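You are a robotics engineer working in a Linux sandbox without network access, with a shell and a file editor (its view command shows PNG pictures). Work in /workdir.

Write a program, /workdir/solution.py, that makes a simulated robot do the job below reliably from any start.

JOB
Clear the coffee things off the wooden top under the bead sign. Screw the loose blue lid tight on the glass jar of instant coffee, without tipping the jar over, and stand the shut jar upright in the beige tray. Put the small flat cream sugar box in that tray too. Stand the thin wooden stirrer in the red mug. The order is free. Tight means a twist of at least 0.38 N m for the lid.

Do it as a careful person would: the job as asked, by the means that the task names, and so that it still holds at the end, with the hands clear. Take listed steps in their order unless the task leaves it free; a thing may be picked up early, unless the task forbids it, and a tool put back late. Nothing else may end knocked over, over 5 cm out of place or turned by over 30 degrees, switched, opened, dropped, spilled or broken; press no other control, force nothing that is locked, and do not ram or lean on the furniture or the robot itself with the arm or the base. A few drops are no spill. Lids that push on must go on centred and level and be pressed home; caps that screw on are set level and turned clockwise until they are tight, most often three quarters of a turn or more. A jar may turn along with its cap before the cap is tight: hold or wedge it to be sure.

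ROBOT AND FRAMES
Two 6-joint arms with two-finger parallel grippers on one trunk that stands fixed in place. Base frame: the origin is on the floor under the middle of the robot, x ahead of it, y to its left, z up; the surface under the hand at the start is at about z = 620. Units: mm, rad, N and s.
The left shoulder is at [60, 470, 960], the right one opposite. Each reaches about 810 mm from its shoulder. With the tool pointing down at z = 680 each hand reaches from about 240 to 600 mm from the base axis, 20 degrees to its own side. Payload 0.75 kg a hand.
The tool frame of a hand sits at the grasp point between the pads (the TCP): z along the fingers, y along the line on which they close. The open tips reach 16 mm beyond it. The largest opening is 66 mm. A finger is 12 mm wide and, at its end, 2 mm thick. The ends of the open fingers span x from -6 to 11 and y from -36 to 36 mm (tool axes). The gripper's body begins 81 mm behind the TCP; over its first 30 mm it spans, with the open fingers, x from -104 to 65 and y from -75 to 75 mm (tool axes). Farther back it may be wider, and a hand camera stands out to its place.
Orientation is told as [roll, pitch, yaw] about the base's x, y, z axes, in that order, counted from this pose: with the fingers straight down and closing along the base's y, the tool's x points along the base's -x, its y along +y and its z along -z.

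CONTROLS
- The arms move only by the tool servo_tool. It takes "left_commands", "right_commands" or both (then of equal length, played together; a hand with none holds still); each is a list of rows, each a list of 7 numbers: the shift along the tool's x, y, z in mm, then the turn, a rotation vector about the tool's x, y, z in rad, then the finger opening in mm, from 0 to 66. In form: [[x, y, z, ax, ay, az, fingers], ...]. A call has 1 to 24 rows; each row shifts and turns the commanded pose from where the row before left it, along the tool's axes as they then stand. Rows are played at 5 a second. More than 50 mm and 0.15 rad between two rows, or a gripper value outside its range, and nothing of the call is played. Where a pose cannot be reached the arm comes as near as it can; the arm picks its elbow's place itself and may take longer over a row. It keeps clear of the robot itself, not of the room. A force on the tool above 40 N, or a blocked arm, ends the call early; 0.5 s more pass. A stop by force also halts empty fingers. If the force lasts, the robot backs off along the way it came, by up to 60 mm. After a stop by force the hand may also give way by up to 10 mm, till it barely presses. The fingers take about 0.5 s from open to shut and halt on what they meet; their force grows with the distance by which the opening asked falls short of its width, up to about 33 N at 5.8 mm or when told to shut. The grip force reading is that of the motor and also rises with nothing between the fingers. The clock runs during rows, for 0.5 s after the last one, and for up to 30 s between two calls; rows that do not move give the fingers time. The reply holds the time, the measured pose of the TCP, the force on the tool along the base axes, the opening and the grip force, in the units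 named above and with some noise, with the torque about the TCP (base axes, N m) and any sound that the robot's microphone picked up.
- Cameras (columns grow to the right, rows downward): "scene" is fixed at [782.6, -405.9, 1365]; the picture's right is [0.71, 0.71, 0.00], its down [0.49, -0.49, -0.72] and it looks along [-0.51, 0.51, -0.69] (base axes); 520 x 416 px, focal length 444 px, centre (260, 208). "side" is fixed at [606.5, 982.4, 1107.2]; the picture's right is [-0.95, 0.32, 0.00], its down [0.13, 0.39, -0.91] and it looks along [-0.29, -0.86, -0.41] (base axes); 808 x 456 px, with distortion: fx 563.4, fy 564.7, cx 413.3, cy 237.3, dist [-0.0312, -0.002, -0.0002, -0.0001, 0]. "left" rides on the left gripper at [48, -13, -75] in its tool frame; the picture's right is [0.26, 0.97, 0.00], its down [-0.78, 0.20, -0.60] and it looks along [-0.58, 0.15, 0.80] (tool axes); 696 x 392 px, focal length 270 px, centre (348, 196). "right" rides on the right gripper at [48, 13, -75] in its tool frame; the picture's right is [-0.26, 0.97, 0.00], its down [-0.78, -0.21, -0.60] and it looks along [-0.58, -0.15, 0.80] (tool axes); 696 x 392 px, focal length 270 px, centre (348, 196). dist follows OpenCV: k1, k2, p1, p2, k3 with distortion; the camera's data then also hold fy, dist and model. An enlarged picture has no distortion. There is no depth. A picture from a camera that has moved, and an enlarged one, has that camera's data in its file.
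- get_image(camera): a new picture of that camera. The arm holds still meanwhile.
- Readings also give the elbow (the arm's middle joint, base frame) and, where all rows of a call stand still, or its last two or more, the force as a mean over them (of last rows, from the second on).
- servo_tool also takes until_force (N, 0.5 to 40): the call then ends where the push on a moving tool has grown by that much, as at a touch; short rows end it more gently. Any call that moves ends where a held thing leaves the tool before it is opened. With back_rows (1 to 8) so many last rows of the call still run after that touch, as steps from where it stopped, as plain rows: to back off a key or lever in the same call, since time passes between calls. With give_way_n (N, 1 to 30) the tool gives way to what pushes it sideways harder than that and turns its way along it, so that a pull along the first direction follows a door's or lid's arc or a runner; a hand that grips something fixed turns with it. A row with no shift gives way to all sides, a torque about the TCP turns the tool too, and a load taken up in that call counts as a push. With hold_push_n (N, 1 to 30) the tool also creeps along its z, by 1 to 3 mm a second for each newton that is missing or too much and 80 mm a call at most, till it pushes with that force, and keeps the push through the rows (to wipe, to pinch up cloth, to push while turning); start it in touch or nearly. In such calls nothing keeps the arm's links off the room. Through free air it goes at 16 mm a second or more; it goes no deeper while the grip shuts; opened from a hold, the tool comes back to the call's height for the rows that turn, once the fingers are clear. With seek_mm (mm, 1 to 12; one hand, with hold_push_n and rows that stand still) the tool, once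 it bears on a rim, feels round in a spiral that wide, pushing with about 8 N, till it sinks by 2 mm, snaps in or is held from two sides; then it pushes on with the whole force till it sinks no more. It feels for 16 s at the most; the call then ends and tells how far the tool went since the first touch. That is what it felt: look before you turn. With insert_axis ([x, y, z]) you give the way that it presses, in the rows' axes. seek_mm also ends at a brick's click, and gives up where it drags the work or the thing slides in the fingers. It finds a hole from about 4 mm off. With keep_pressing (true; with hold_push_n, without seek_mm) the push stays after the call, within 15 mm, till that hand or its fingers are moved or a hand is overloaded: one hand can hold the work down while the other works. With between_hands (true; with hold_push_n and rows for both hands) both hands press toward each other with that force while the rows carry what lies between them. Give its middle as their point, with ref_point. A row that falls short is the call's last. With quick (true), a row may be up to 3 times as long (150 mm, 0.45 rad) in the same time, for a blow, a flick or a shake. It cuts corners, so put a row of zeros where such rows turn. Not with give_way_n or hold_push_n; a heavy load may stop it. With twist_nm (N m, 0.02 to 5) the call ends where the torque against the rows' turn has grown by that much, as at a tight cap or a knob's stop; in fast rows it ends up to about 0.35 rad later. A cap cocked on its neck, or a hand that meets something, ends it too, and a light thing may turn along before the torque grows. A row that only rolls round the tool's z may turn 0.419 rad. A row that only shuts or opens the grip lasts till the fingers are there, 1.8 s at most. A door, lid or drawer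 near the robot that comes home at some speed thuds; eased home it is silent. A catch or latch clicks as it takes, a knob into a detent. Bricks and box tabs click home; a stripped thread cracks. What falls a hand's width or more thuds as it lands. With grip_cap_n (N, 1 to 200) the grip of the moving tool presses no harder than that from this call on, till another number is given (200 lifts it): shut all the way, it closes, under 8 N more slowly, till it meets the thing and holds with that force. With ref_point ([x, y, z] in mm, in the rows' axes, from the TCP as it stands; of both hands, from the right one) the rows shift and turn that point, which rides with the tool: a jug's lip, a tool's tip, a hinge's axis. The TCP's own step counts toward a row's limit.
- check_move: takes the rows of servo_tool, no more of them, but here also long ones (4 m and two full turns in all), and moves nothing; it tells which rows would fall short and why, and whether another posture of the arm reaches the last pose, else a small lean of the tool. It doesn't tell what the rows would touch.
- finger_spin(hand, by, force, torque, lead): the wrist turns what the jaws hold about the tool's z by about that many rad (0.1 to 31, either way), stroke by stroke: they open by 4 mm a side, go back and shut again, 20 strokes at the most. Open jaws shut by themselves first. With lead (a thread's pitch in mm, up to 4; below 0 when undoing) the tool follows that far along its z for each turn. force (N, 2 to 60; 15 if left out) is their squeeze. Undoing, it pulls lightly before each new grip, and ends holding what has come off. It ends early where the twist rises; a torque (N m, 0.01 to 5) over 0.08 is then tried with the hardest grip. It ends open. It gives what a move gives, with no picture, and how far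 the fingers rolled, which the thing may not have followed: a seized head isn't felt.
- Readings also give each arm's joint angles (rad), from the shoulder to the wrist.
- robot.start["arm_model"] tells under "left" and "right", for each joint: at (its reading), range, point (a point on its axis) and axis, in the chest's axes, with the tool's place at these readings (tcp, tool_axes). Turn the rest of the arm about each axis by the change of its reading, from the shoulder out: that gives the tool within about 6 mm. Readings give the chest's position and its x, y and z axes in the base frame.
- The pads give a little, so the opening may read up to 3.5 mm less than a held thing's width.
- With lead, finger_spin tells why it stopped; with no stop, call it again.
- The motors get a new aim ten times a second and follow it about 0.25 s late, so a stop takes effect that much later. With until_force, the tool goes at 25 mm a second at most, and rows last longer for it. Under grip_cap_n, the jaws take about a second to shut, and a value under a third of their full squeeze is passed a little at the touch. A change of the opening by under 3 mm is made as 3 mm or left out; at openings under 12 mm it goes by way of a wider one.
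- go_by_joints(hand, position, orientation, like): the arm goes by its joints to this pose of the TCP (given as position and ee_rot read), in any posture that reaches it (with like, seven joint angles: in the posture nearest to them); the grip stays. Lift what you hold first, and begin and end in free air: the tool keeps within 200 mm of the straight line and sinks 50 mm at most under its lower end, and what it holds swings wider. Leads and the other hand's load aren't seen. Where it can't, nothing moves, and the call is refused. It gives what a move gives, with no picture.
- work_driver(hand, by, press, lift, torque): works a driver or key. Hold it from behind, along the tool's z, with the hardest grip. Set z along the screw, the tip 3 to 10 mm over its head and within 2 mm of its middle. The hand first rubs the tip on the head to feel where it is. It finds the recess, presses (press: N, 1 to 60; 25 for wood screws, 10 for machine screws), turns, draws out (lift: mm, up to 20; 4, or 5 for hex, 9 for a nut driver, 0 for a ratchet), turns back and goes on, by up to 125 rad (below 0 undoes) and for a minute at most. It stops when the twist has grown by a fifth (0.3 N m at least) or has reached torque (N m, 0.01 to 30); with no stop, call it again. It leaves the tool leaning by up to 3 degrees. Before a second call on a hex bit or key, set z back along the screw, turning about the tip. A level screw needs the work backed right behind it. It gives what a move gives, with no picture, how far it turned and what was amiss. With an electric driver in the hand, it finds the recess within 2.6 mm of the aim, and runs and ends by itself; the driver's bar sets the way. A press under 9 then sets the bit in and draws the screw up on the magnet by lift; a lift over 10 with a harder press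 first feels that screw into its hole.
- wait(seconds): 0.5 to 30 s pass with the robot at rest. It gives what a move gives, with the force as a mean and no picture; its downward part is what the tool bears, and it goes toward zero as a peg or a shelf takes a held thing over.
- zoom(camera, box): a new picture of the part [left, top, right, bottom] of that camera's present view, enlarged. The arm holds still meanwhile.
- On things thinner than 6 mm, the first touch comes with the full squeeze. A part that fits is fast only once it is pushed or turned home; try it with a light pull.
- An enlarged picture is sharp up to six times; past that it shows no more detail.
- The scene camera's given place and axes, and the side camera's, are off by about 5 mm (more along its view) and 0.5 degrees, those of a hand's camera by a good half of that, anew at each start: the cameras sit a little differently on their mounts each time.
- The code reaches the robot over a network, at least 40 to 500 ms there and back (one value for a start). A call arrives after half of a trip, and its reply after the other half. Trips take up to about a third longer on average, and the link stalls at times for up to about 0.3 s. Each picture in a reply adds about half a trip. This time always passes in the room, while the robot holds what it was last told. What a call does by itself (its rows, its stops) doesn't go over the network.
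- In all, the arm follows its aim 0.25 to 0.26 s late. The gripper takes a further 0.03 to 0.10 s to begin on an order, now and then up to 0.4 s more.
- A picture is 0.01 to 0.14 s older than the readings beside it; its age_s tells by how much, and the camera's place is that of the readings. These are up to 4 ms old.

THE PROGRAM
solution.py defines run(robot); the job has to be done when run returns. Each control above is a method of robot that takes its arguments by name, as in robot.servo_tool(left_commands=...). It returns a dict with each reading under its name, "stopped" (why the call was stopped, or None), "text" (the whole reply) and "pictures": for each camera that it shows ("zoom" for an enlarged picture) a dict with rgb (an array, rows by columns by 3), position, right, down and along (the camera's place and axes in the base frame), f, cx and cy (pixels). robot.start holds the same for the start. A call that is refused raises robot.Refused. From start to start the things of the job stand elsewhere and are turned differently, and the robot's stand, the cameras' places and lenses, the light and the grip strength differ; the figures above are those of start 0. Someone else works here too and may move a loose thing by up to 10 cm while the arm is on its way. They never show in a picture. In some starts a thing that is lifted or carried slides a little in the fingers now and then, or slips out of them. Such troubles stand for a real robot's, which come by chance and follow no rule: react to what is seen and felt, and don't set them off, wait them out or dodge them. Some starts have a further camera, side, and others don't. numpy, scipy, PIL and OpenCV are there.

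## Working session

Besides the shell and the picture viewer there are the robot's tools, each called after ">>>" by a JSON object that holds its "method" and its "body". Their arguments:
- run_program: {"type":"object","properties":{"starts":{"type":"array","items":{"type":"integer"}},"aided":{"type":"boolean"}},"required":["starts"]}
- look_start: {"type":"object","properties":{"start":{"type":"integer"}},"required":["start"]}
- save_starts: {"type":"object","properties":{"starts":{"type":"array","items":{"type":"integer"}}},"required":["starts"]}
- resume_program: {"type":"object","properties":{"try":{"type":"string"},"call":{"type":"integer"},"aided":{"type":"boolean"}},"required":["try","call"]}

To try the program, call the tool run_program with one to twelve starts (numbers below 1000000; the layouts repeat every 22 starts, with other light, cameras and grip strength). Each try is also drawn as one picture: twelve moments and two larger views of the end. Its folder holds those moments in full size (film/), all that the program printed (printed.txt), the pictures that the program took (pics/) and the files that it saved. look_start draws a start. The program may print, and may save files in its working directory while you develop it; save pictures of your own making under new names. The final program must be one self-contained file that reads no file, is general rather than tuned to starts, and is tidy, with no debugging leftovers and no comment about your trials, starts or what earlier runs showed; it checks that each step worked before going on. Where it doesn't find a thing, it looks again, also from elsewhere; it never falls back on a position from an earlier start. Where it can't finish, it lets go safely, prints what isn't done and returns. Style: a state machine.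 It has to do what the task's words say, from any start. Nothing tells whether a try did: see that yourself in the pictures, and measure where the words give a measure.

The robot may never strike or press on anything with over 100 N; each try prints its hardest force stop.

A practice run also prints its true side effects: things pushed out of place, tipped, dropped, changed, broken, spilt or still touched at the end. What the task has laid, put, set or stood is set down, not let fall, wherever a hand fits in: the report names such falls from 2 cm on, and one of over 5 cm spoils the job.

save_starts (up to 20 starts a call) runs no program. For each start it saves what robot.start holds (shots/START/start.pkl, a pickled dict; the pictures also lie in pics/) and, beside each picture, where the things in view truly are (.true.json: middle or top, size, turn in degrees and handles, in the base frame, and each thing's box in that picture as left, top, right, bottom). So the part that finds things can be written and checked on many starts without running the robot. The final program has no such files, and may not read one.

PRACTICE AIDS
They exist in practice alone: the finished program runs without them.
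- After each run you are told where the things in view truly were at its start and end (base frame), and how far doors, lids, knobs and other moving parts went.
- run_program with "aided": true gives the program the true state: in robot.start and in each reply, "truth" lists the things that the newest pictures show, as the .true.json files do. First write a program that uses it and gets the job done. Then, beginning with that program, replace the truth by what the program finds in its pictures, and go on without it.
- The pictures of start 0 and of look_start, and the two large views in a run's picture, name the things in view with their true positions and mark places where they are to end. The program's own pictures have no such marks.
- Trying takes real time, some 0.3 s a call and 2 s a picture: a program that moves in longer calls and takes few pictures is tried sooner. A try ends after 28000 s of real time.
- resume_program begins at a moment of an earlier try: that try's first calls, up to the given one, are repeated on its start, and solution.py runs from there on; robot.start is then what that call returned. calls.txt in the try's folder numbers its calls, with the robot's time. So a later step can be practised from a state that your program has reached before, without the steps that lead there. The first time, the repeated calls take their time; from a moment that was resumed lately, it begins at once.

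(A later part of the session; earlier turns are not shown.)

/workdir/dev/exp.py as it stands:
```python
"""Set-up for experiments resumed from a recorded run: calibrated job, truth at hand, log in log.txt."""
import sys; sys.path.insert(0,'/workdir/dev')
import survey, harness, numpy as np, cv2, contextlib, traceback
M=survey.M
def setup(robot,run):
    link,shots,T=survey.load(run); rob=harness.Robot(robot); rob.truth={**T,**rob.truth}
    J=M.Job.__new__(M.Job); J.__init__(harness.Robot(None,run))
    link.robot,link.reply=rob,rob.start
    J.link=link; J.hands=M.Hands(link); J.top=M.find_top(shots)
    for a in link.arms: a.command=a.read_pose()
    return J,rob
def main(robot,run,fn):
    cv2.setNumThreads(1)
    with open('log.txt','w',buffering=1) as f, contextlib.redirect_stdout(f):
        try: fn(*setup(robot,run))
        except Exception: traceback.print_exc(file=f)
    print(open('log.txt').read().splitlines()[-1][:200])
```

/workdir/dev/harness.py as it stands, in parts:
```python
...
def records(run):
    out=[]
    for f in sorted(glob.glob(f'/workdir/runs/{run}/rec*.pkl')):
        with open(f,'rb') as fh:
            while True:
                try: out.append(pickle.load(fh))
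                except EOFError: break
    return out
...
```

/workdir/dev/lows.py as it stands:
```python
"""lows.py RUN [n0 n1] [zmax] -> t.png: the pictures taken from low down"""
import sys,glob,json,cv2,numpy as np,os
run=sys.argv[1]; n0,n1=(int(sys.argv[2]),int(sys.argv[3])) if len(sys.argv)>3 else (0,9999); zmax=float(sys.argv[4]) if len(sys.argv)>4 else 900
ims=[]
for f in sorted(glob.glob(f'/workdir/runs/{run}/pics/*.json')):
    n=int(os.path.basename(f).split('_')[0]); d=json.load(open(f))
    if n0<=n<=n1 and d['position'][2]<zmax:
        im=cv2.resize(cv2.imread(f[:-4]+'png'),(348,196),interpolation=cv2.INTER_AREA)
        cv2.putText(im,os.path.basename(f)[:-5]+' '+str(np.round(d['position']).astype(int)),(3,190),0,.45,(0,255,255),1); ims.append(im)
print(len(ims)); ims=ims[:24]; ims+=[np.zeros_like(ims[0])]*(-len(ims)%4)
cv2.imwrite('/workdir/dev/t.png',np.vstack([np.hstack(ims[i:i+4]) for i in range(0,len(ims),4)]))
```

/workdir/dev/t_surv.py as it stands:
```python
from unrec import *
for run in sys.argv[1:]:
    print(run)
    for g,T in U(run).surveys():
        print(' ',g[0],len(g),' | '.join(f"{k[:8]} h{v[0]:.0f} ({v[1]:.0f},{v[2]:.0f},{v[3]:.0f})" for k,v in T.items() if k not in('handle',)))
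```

View /workdir/runs/062_start79/film.png

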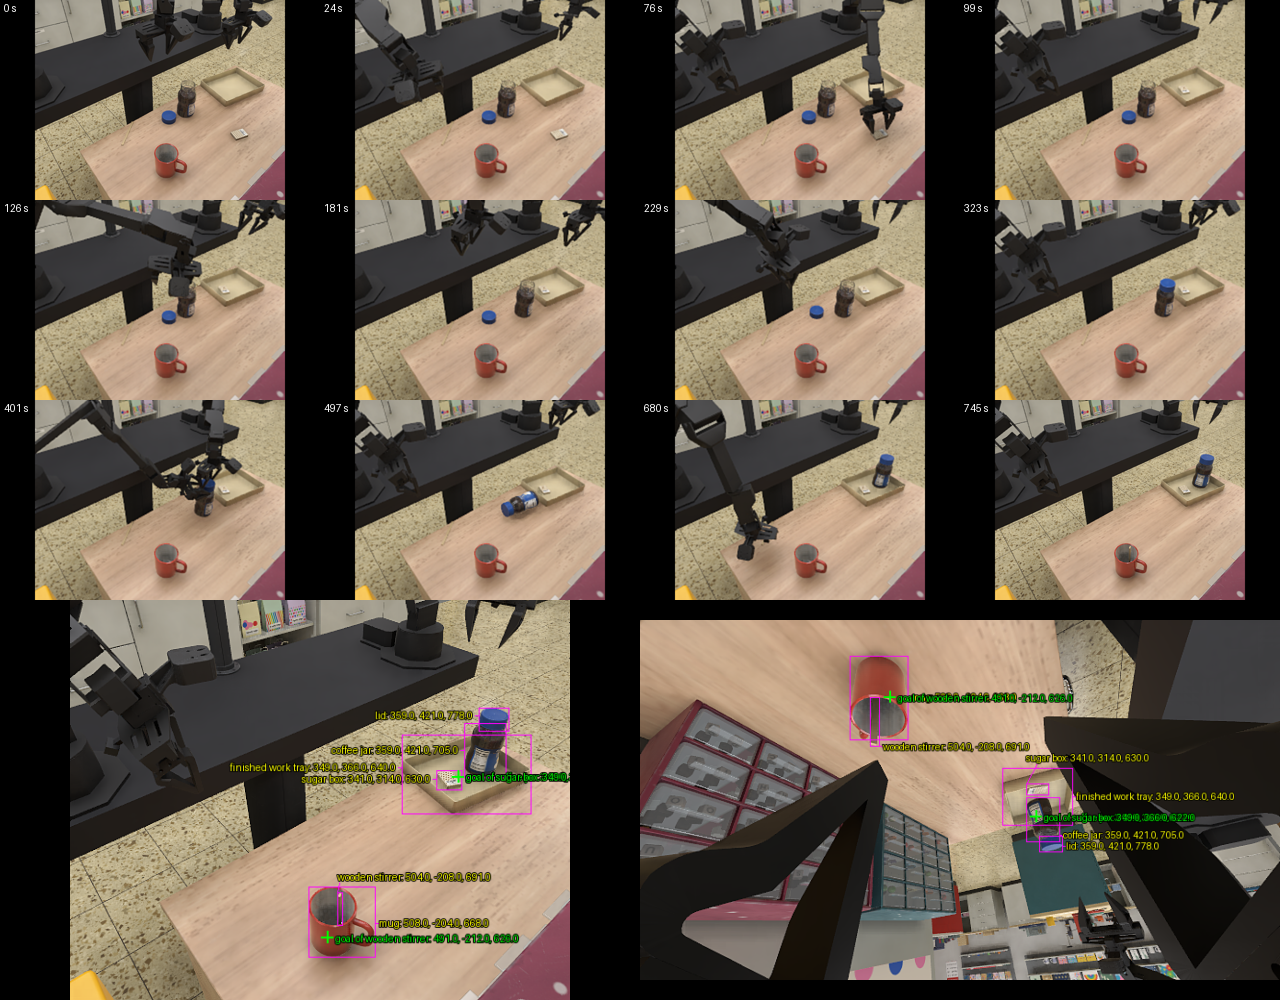

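```bash
cd /workdir; grep -n -A14 "jar_to_tray" runs/057_start62/log.txt | cut -c1-190 | head -60; echo; cat runs/058_start62/log.txt | cut -c1-170; cat dev/e_sag.py; python3 dev/lows.py 062_start79 355 386 1200
```

```text
79:STEP 339.5 jar_to_tray 24.0 Transfer [373.22 116.44 763.     0.     0.  ] left jar 58 [408.96 357.29 767.     0.     0.  ]
80-   watch mug [0. 0.]   watch tray [0.]   watch jar [0.02 0.  ]   look jar q 1.00 d [-1.1  0.3  0. ] yaw 0.000
81-   look jar q 1.00 d [0. 0. 0.] yaw 0.000
82-   at grasp [-1.71  1.32 -1.11 -0.01  0.  ] [-13.8  14.    3.8]
83-   width 63.2 27.1
84-Setback: the left arm was stopped: stopped in row 8 (left hand): the held thing left the tool; the commanded pose is now the measured one.
85-   tray 620 score 0.85 quality 0.98 [462.  375.5 620. ]
86-   mug 620 score 0.46 quality 0.79 [ 513.5 -134.4  620. ]
87-   jar 620 score 0.66 quality 1.00 [369. 115. 620.]
88-   lid on jar quality 0.92 [367.8 122.7 759.6]
89-   sugar box 624 score 0.90 quality 1.00 [515.2 394.2 624. ]
90-   in mug [0.01 0.01 0.01]
91-   stirrer 620 score 0.94 quality 1.00 [ 308.3 -203.5  620. ]
92:STEP 394.5 jar_to_tray 24.0 Transfer [367.81 122.7  763.     0.     0.  ] left jar 58 [409.04 357.29 767.     0.     0.  ]
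93-   watch mug [0. 0.]   watch tray [0. 0.]   watch jar [0.02 0.  ]   look jar q 1.00 d [-0.4  0.1  0. ] yaw 0.000
94-   look jar q 1.00 d [-0.3  0.   0. ] yaw 0.000
95-   at grasp [-0.24 -0.03 -0.13 -0.   -0.01] [-11.7  13.9   2.3]
96-   width 63.2 27.2
97-   lifted [ 0.5 -2.8 -1.8  0.   0. ] -8.16441797844169 [  7.4  -8.6 -13. ]
98-   watch mug [0.]   watch tray [0.06 0.03]Setback: the left arm was stopped: stopped in row 8 (left hand): the force on the tool passed its limit at 40 N (the readings are from after the 
99-   lifted [ 1.8 -1.7  1.7  0.  -0. ] -4.5 [ -0.6   0.3 -17.3]
100-   set down [ 7.16 -6.73 19.11  0.05  0.  ] [-1.3  2.  27.6]
101-   tray 620 score 0.85 quality 0.91 [474.  402.7 620. ]
102-   mug 620 score 0.46 quality 0.81 [ 513.5 -134.6  620. ]
103-   jar 620 score 0.65 quality 1.00 [363. 130. 620.]
104-   lid on jar quality 0.91 [360.6 137.4 760.4]
105-   sugar box 624 score 0.89 quality 1.00 [529.4 412.6 624. ]
106-   in mug [0.01 0.01 0.01]
--
108:STEP 466.3 jar_to_tray 24.0 Transfer [360.63 137.41 763.     0.     0.  ] left jar 58 [418.7 393.9 767.    0.    0. ]
109-   watch mug [0. 0.]   watch tray [0. 0.]   watch jar [0.02 0.  ]   look jar q 1.00 d [-0.5  0.1  0. ] yaw 0.000
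110-   look jar q 1.00 d [-0.8  0.5  0. ] yaw 0.000
111-   at grasp [-0.45  1.53 -1.82 -0.   -0.  ] [-11.8  14.4   4. ]
112-   width 63.5 26.9
113-   lifted [-0.2 -0.7 -3.2 -0.  -0. ] -8.008240150294796 [ -1.2   0.3 -15.7]
114-   watch mug [0.]   watch tray [0.02 0.  ]   set down [-2.39  0.8  -2.02 -0.01  0.  ] [-1.   0.6  8.1]
115-   watch mug [0.]   watch tray [0.01 0.  ]   tray 620 score 0.62 quality 0.91 [474.  403.3 620. ]
116-   mug 620 score 0.46 quality 0.81 [ 513.2 -134.4  620. ]
117-   jar 624 score 0.68 quality 1.00 [417. 388. 624.]
118-   lid on jar quality 1.00 [415.8 383.6 763.6]
119-   sugar box 624 score 0.78 quality 0.90 [529.5 412.2 624. ]
120-   in mug [0.01 0.01 0.01]
121-   stirrer 620 score 0.94 quality 1.00 [ 308.7 -203.1  620. ]
122-STEP 523.8 stirrer_to_mug 24.0 Transfer [ 349.85 -171.32  626.5    -0.15   -0.14] right stirrer 300 [ 520.23 -129.27  746.15    1.3     0.  ]

   lifted [ 0.8 -2.  -2.3  0.   0. ] -4.5 [ -1.    1.  -16.1]
   sag 18.3 q 0.86
   lifted [ 1.1 -1.6 -1.5  0.   0. ] -4.5 [  0.3   1.5 -16.5]
   watch mug [0.]   watch tray [0.01 0.  ]   sag 18.8 q 0.85
   set down [-1.22 -1.18  0.68 -0.    0.  ] [ 1.1  1.1 11.8]
end
"""resume 057_start62 call 319 (jar gripped): carry on with the slide check"""
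import exp, numpy as np, dataclasses
M=exp.M
def fn(J,rob):
    H=J.hands; arm=H.left; arm.opening=0.0
    tr=lambda k,n,**kw: k.at(rob.truth[n]['centre'],**kw)
    jar=dataclasses.replace(M.SHUT_JAR,grip=dataclasses.replace(M.SHUT_JAR.grip,height=143)).at((367.4,122.8))
    H.things=J.things={'jar':jar,'tray':M.TRAY.at((462,375.5),yaw=np.radians(-161)),'mug':M.MUG.at((513.5,-134.4))}
    plan=M.Transfer(arm,jar,np.array([367.4,122.8,763,0,0]),58,np.array([409.04,357.29,767,0,0]),jar.at((409.04,357.29),foot=624))
    H.bring(plan); H.watch(jar); H.set_down(arm,jar,plan.place); H.withdraw(arm); print('end')
def run(robot): exp.main(robot,'057_start62',fn)
5
```

```bash
cd /workdir; python3 - <<'E'
import sys; sys.path.insert(0,'dev')
import harness,numpy as np
np.set_printoptions(suppress=True,precision=1,linewidth=220)
R=harness.records('057_start62')
for i in list(range(270,280))+list(range(320,336)):
    tool,kw,rep=R[i]
    if isinstance(rep,str): print(i,tool,rep); continue
    T={t['name']:t.get('centre') for t in rep.get('truth') or [] if t['name'] in('coffee jar','lid','finished work tray') and 'centre' in t}
    print(i,tool,len(kw.get('left_commands',[])),rep.get('time_s'),rep.get('left_position'),rep.get('left_ee_rot',[0]*3)[2],rep.get('left_force'),rep.get('left_grip_width'),rep.get('left_grip_force'),(rep['stopped'] or '')[:60],list(T.values()))
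E
```

```text
270 servo_tool 4 345.0 [359.3, 136.2, 804.7] -0.887 [3.5, -2.8, 6.4] 65.9 0.1  [[373.0, 118.0, 701.0], [373.0, 118.0, 774.0], [461.0, 377.0, 640.0]]
271 get_image 0 None None 0 None None None  [[373.0, 118.0, 701.0], [373.0, 118.0, 774.0], [461.0, 377.0, 640.0]]
272 servo_tool 3 346.3 [357.5, 135.5, 772.7] -0.887 [3.6, -3.6, 5.3] 65.9 0.1  [[373.0, 118.0, 701.0], [373.0, 118.0, 774.0], [461.0, 377.0, 640.0]]
273 servo_tool 2 347.2 [357.9, 134.1, 771.1] -0.886 [-9.0, 9.4, 3.3] 65.9 0.1  [[373.0, 118.0, 701.0], [373.0, 118.0, 774.0], [461.0, 377.0, 640.0]]
274 servo_tool 2 348.2 [356.9, 135.8, 771.1] -0.89 [9.5, -11.7, -6.6] 65.9 0.0  [[373.0, 118.0, 701.0], [373.0, 118.0, 774.0], [461.0, 377.0, 640.0]]
275 servo_tool 5 349.8 [370.5, 120.3, 770.4] -0.888 [-13.8, 14.0, 3.8] 65.9 0.0  [[373.0, 118.0, 701.0], [373.0, 118.0, 774.0], [461.0, 377.0, 640.0]]
276 servo_tool 3 351.1 [371.3, 120.0, 770.2] -0.888 [-5.4, 4.9, 6.3] 63.2 27.1  [[373.0, 117.0, 702.0], [373.0, 117.0, 774.0], [461.0, 377.0, 640.0]]
277 servo_tool 8 353.6 [371.5, 119.2, 826.2] -0.887 [-6.2, 6.7, -0.8] 0.0 14.8 stopped in row 8 (left hand): the held thing left the tool;  [[368.0, 124.0, 701.0], [368.0, 124.0, 774.0], [461.0, 377.0, 640.0]]
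278 servo_tool 3 354.8 [371.6, 119.1, 826.3] -0.887 [-4.6, 5.9, -0.1] 0.0 14.1  [[368.0, 124.0, 701.0], [368.0, 124.0, 774.0], [461.0, 377.0, 640.0]]
279 go_by_joints 0 355.6 [371.6, 119.1, 826.3] -0.887 [-4.2, 4.2, -0.6] 0.0 13.9  [[368.0, 124.0, 701.0], [368.0, 124.0, 774.0], [461.0, 377.0, 640.0]]
320 servo_tool 8 406.4 [366.0, 124.6, 822.3] -0.889 [-1.3, 1.5, -15.9] 63.5 27.1  [[365.0, 129.0, 734.0], [364.0, 127.0, 806.0], [461.0, 377.0, 640.0]]
321 servo_tool 2 407.4 [368.1, 122.1, 827.8] -0.889 [7.4, -8.6, -13.0] 63.5 26.9  [[368.0, 126.0, 740.0], [366.0, 125.0, 812.0], [461.0, 377.0, 640.0]]
322 servo_tool 13 410.5 [409.9, 358.6, 830.5] -0.361 [17.6, -5.7, -12.2] 63.5 26.4  [[408.0, 361.0, 741.0], [407.0, 360.0, 814.0], [472.0, 405.0, 640.0]]
323 get_image 0 None None 0 None None None  [[408.0, 362.0, 741.0], [407.0, 360.0, 814.0], [472.0, 405.0, 640.0]]
324 get_image 0 None None 0 None None None  [[408.0, 362.0, 741.0], [407.0, 360.0, 814.0], [472.0, 405.0, 640.0]]
325 servo_tool 3 411.9 [412.8, 359.3, 794.5] -0.361 [-1.1, 0.4, 17.4] 63.5 27.2  [[409.0, 363.0, 706.0], [409.0, 361.0, 778.0], [472.0, 405.0, 640.0]]
326 servo_tool 2 412.9 [413.0, 359.3, 794.4] -0.359 [-0.7, 2.1, 17.2] 63.5 27.3  [[409.0, 363.0, 706.0], [410.0, 361.0, 778.0], [472.0, 405.0, 640.0]]
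327 servo_tool 2 413.9 [412.7, 359.6, 794.4] -0.356 [-9.2, 5.4, 17.4] 63.5 26.6  [[409.0, 363.0, 706.0], [409.0, 361.0, 778.0], [472.0, 405.0, 640.0]]
328 servo_tool 8 416.1 [417.9, 357.9, 795.0] -0.351 [1.5, 0.0, 2.8] 63.5 26.9 stopped in row 8 (left hand): the force on the tool passed i [[412.0, 362.0, 707.0], [414.0, 359.0, 779.0], [473.0, 405.0, 640.0]]
329 servo_tool 3 417.2 [417.8, 357.9, 795.1] -0.351 [0.7, 0.5, 0.8] 63.5 27.5  [[412.0, 362.0, 707.0], [414.0, 359.0, 779.0], [473.0, 405.0, 640.0]]
330 servo_tool 5 418.8 [419.6, 356.3, 832.4] -0.353 [-0.6, 0.3, -17.3] 63.2 27.3  [[414.0, 360.0, 744.0], [416.0, 358.0, 816.0], [473.0, 405.0, 640.0]]
331 servo_tool 12 421.8 [368.8, 125.9, 833.1] -0.885 [-12.6, 15.9, -3.0] 63.2 26.5  [[363.0, 134.0, 746.0], [366.0, 129.0, 818.0], [473.0, 405.0, 640.0]]
332 servo_tool 3 423.0 [370.2, 123.0, 790.7] -0.888 [0.3, 0.5, 13.1] 63.2 26.9  [[364.0, 132.0, 704.0], [367.0, 126.0, 776.0], [473.0, 405.0, 640.0]]
333 servo_tool 2 423.9 [370.9, 122.7, 790.7] -0.889 [-1.1, -0.5, 14.3] 63.2 27.4  [[365.0, 131.0, 704.0], [368.0, 126.0, 776.0], [473.0, 405.0, 640.0]]
334 servo_tool 2 424.9 [370.9, 122.6, 790.7] -0.887 [-0.5, -0.7, 13.7] 63.2 26.8  [[365.0, 131.0, 704.0], [368.0, 126.0, 776.0], [473.0, 405.0, 640.0]]
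335 servo_tool 8 427.1 [374.2, 118.6, 790.6] -0.885 [-1.3, 2.0, 27.6] 63.2 27.0  [[367.0, 129.0, 704.0], [371.0, 122.0, 776.0], [473.0, 405.0, 640.0]]
```

View /workdir/dev/t.png

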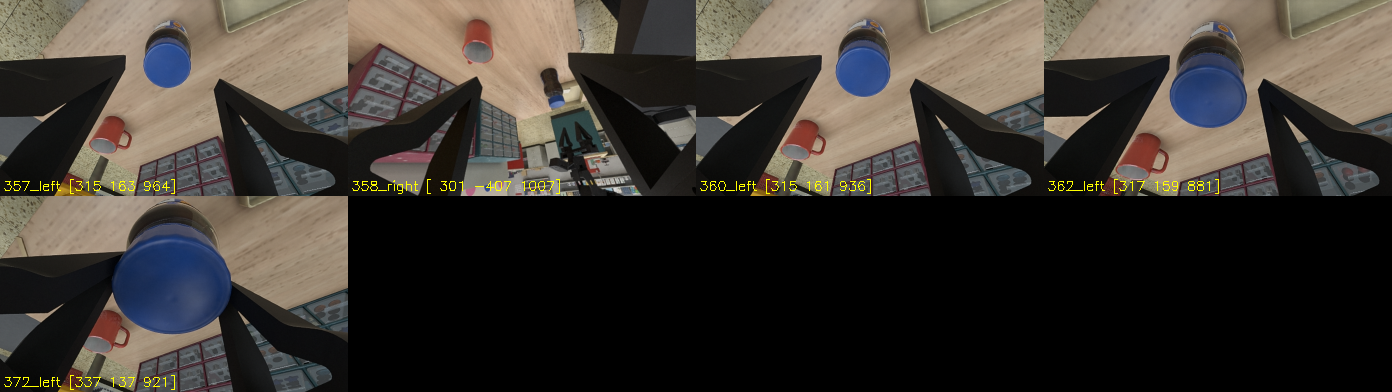

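```bash
cd /workdir; ls runs/062_start79/film; sed -n 305,334p runs/062_start79/calls.txt | tr '\n' ';'
```

```text
00_0s.png
01_24s.png
02_76s.png
03_99s.png
04_126s.png
05_181s.png
06_229s.png
07_323s.png
08_401s.png
09_497s.png
10_680s.png
11_745s.png
305 444.6 s get_image;306 445.0 s get_image;307 447.2 s servo_tool;308 449.3 s servo_tool;309 449.6 s get_image;310 449.9 s get_image;311 455.2 s go_by_joints;312 457.1 s go_by_joints;313 459.0 s go_by_joints;314 460.9 s go_by_joints;315 462.5 s go_by_joints;316 463.9 s go_by_joints;317 464.2 s get_image;318 464.5 s get_image;319 465.8 s servo_tool;320 466.0 s get_image;321 467.8 s servo_tool;322 468.0 s get_image;323 469.4 s servo_tool;324 470.6 s servo_tool;325 471.7 s servo_tool;326 472.8 s servo_tool;327 474.6 s servo_tool;328 476.1 s servo_tool;329 478.6 s servo_tool;330 479.8 s servo_tool;331 480.0 s get_image;332 482.4 s servo_tool;333 483.7 s servo_tool;334 484.7 s go_by_joints;
```

```bash
cd /workdir; cmp solution.py dev/solution_062.py && echo same
```

```text
same
```

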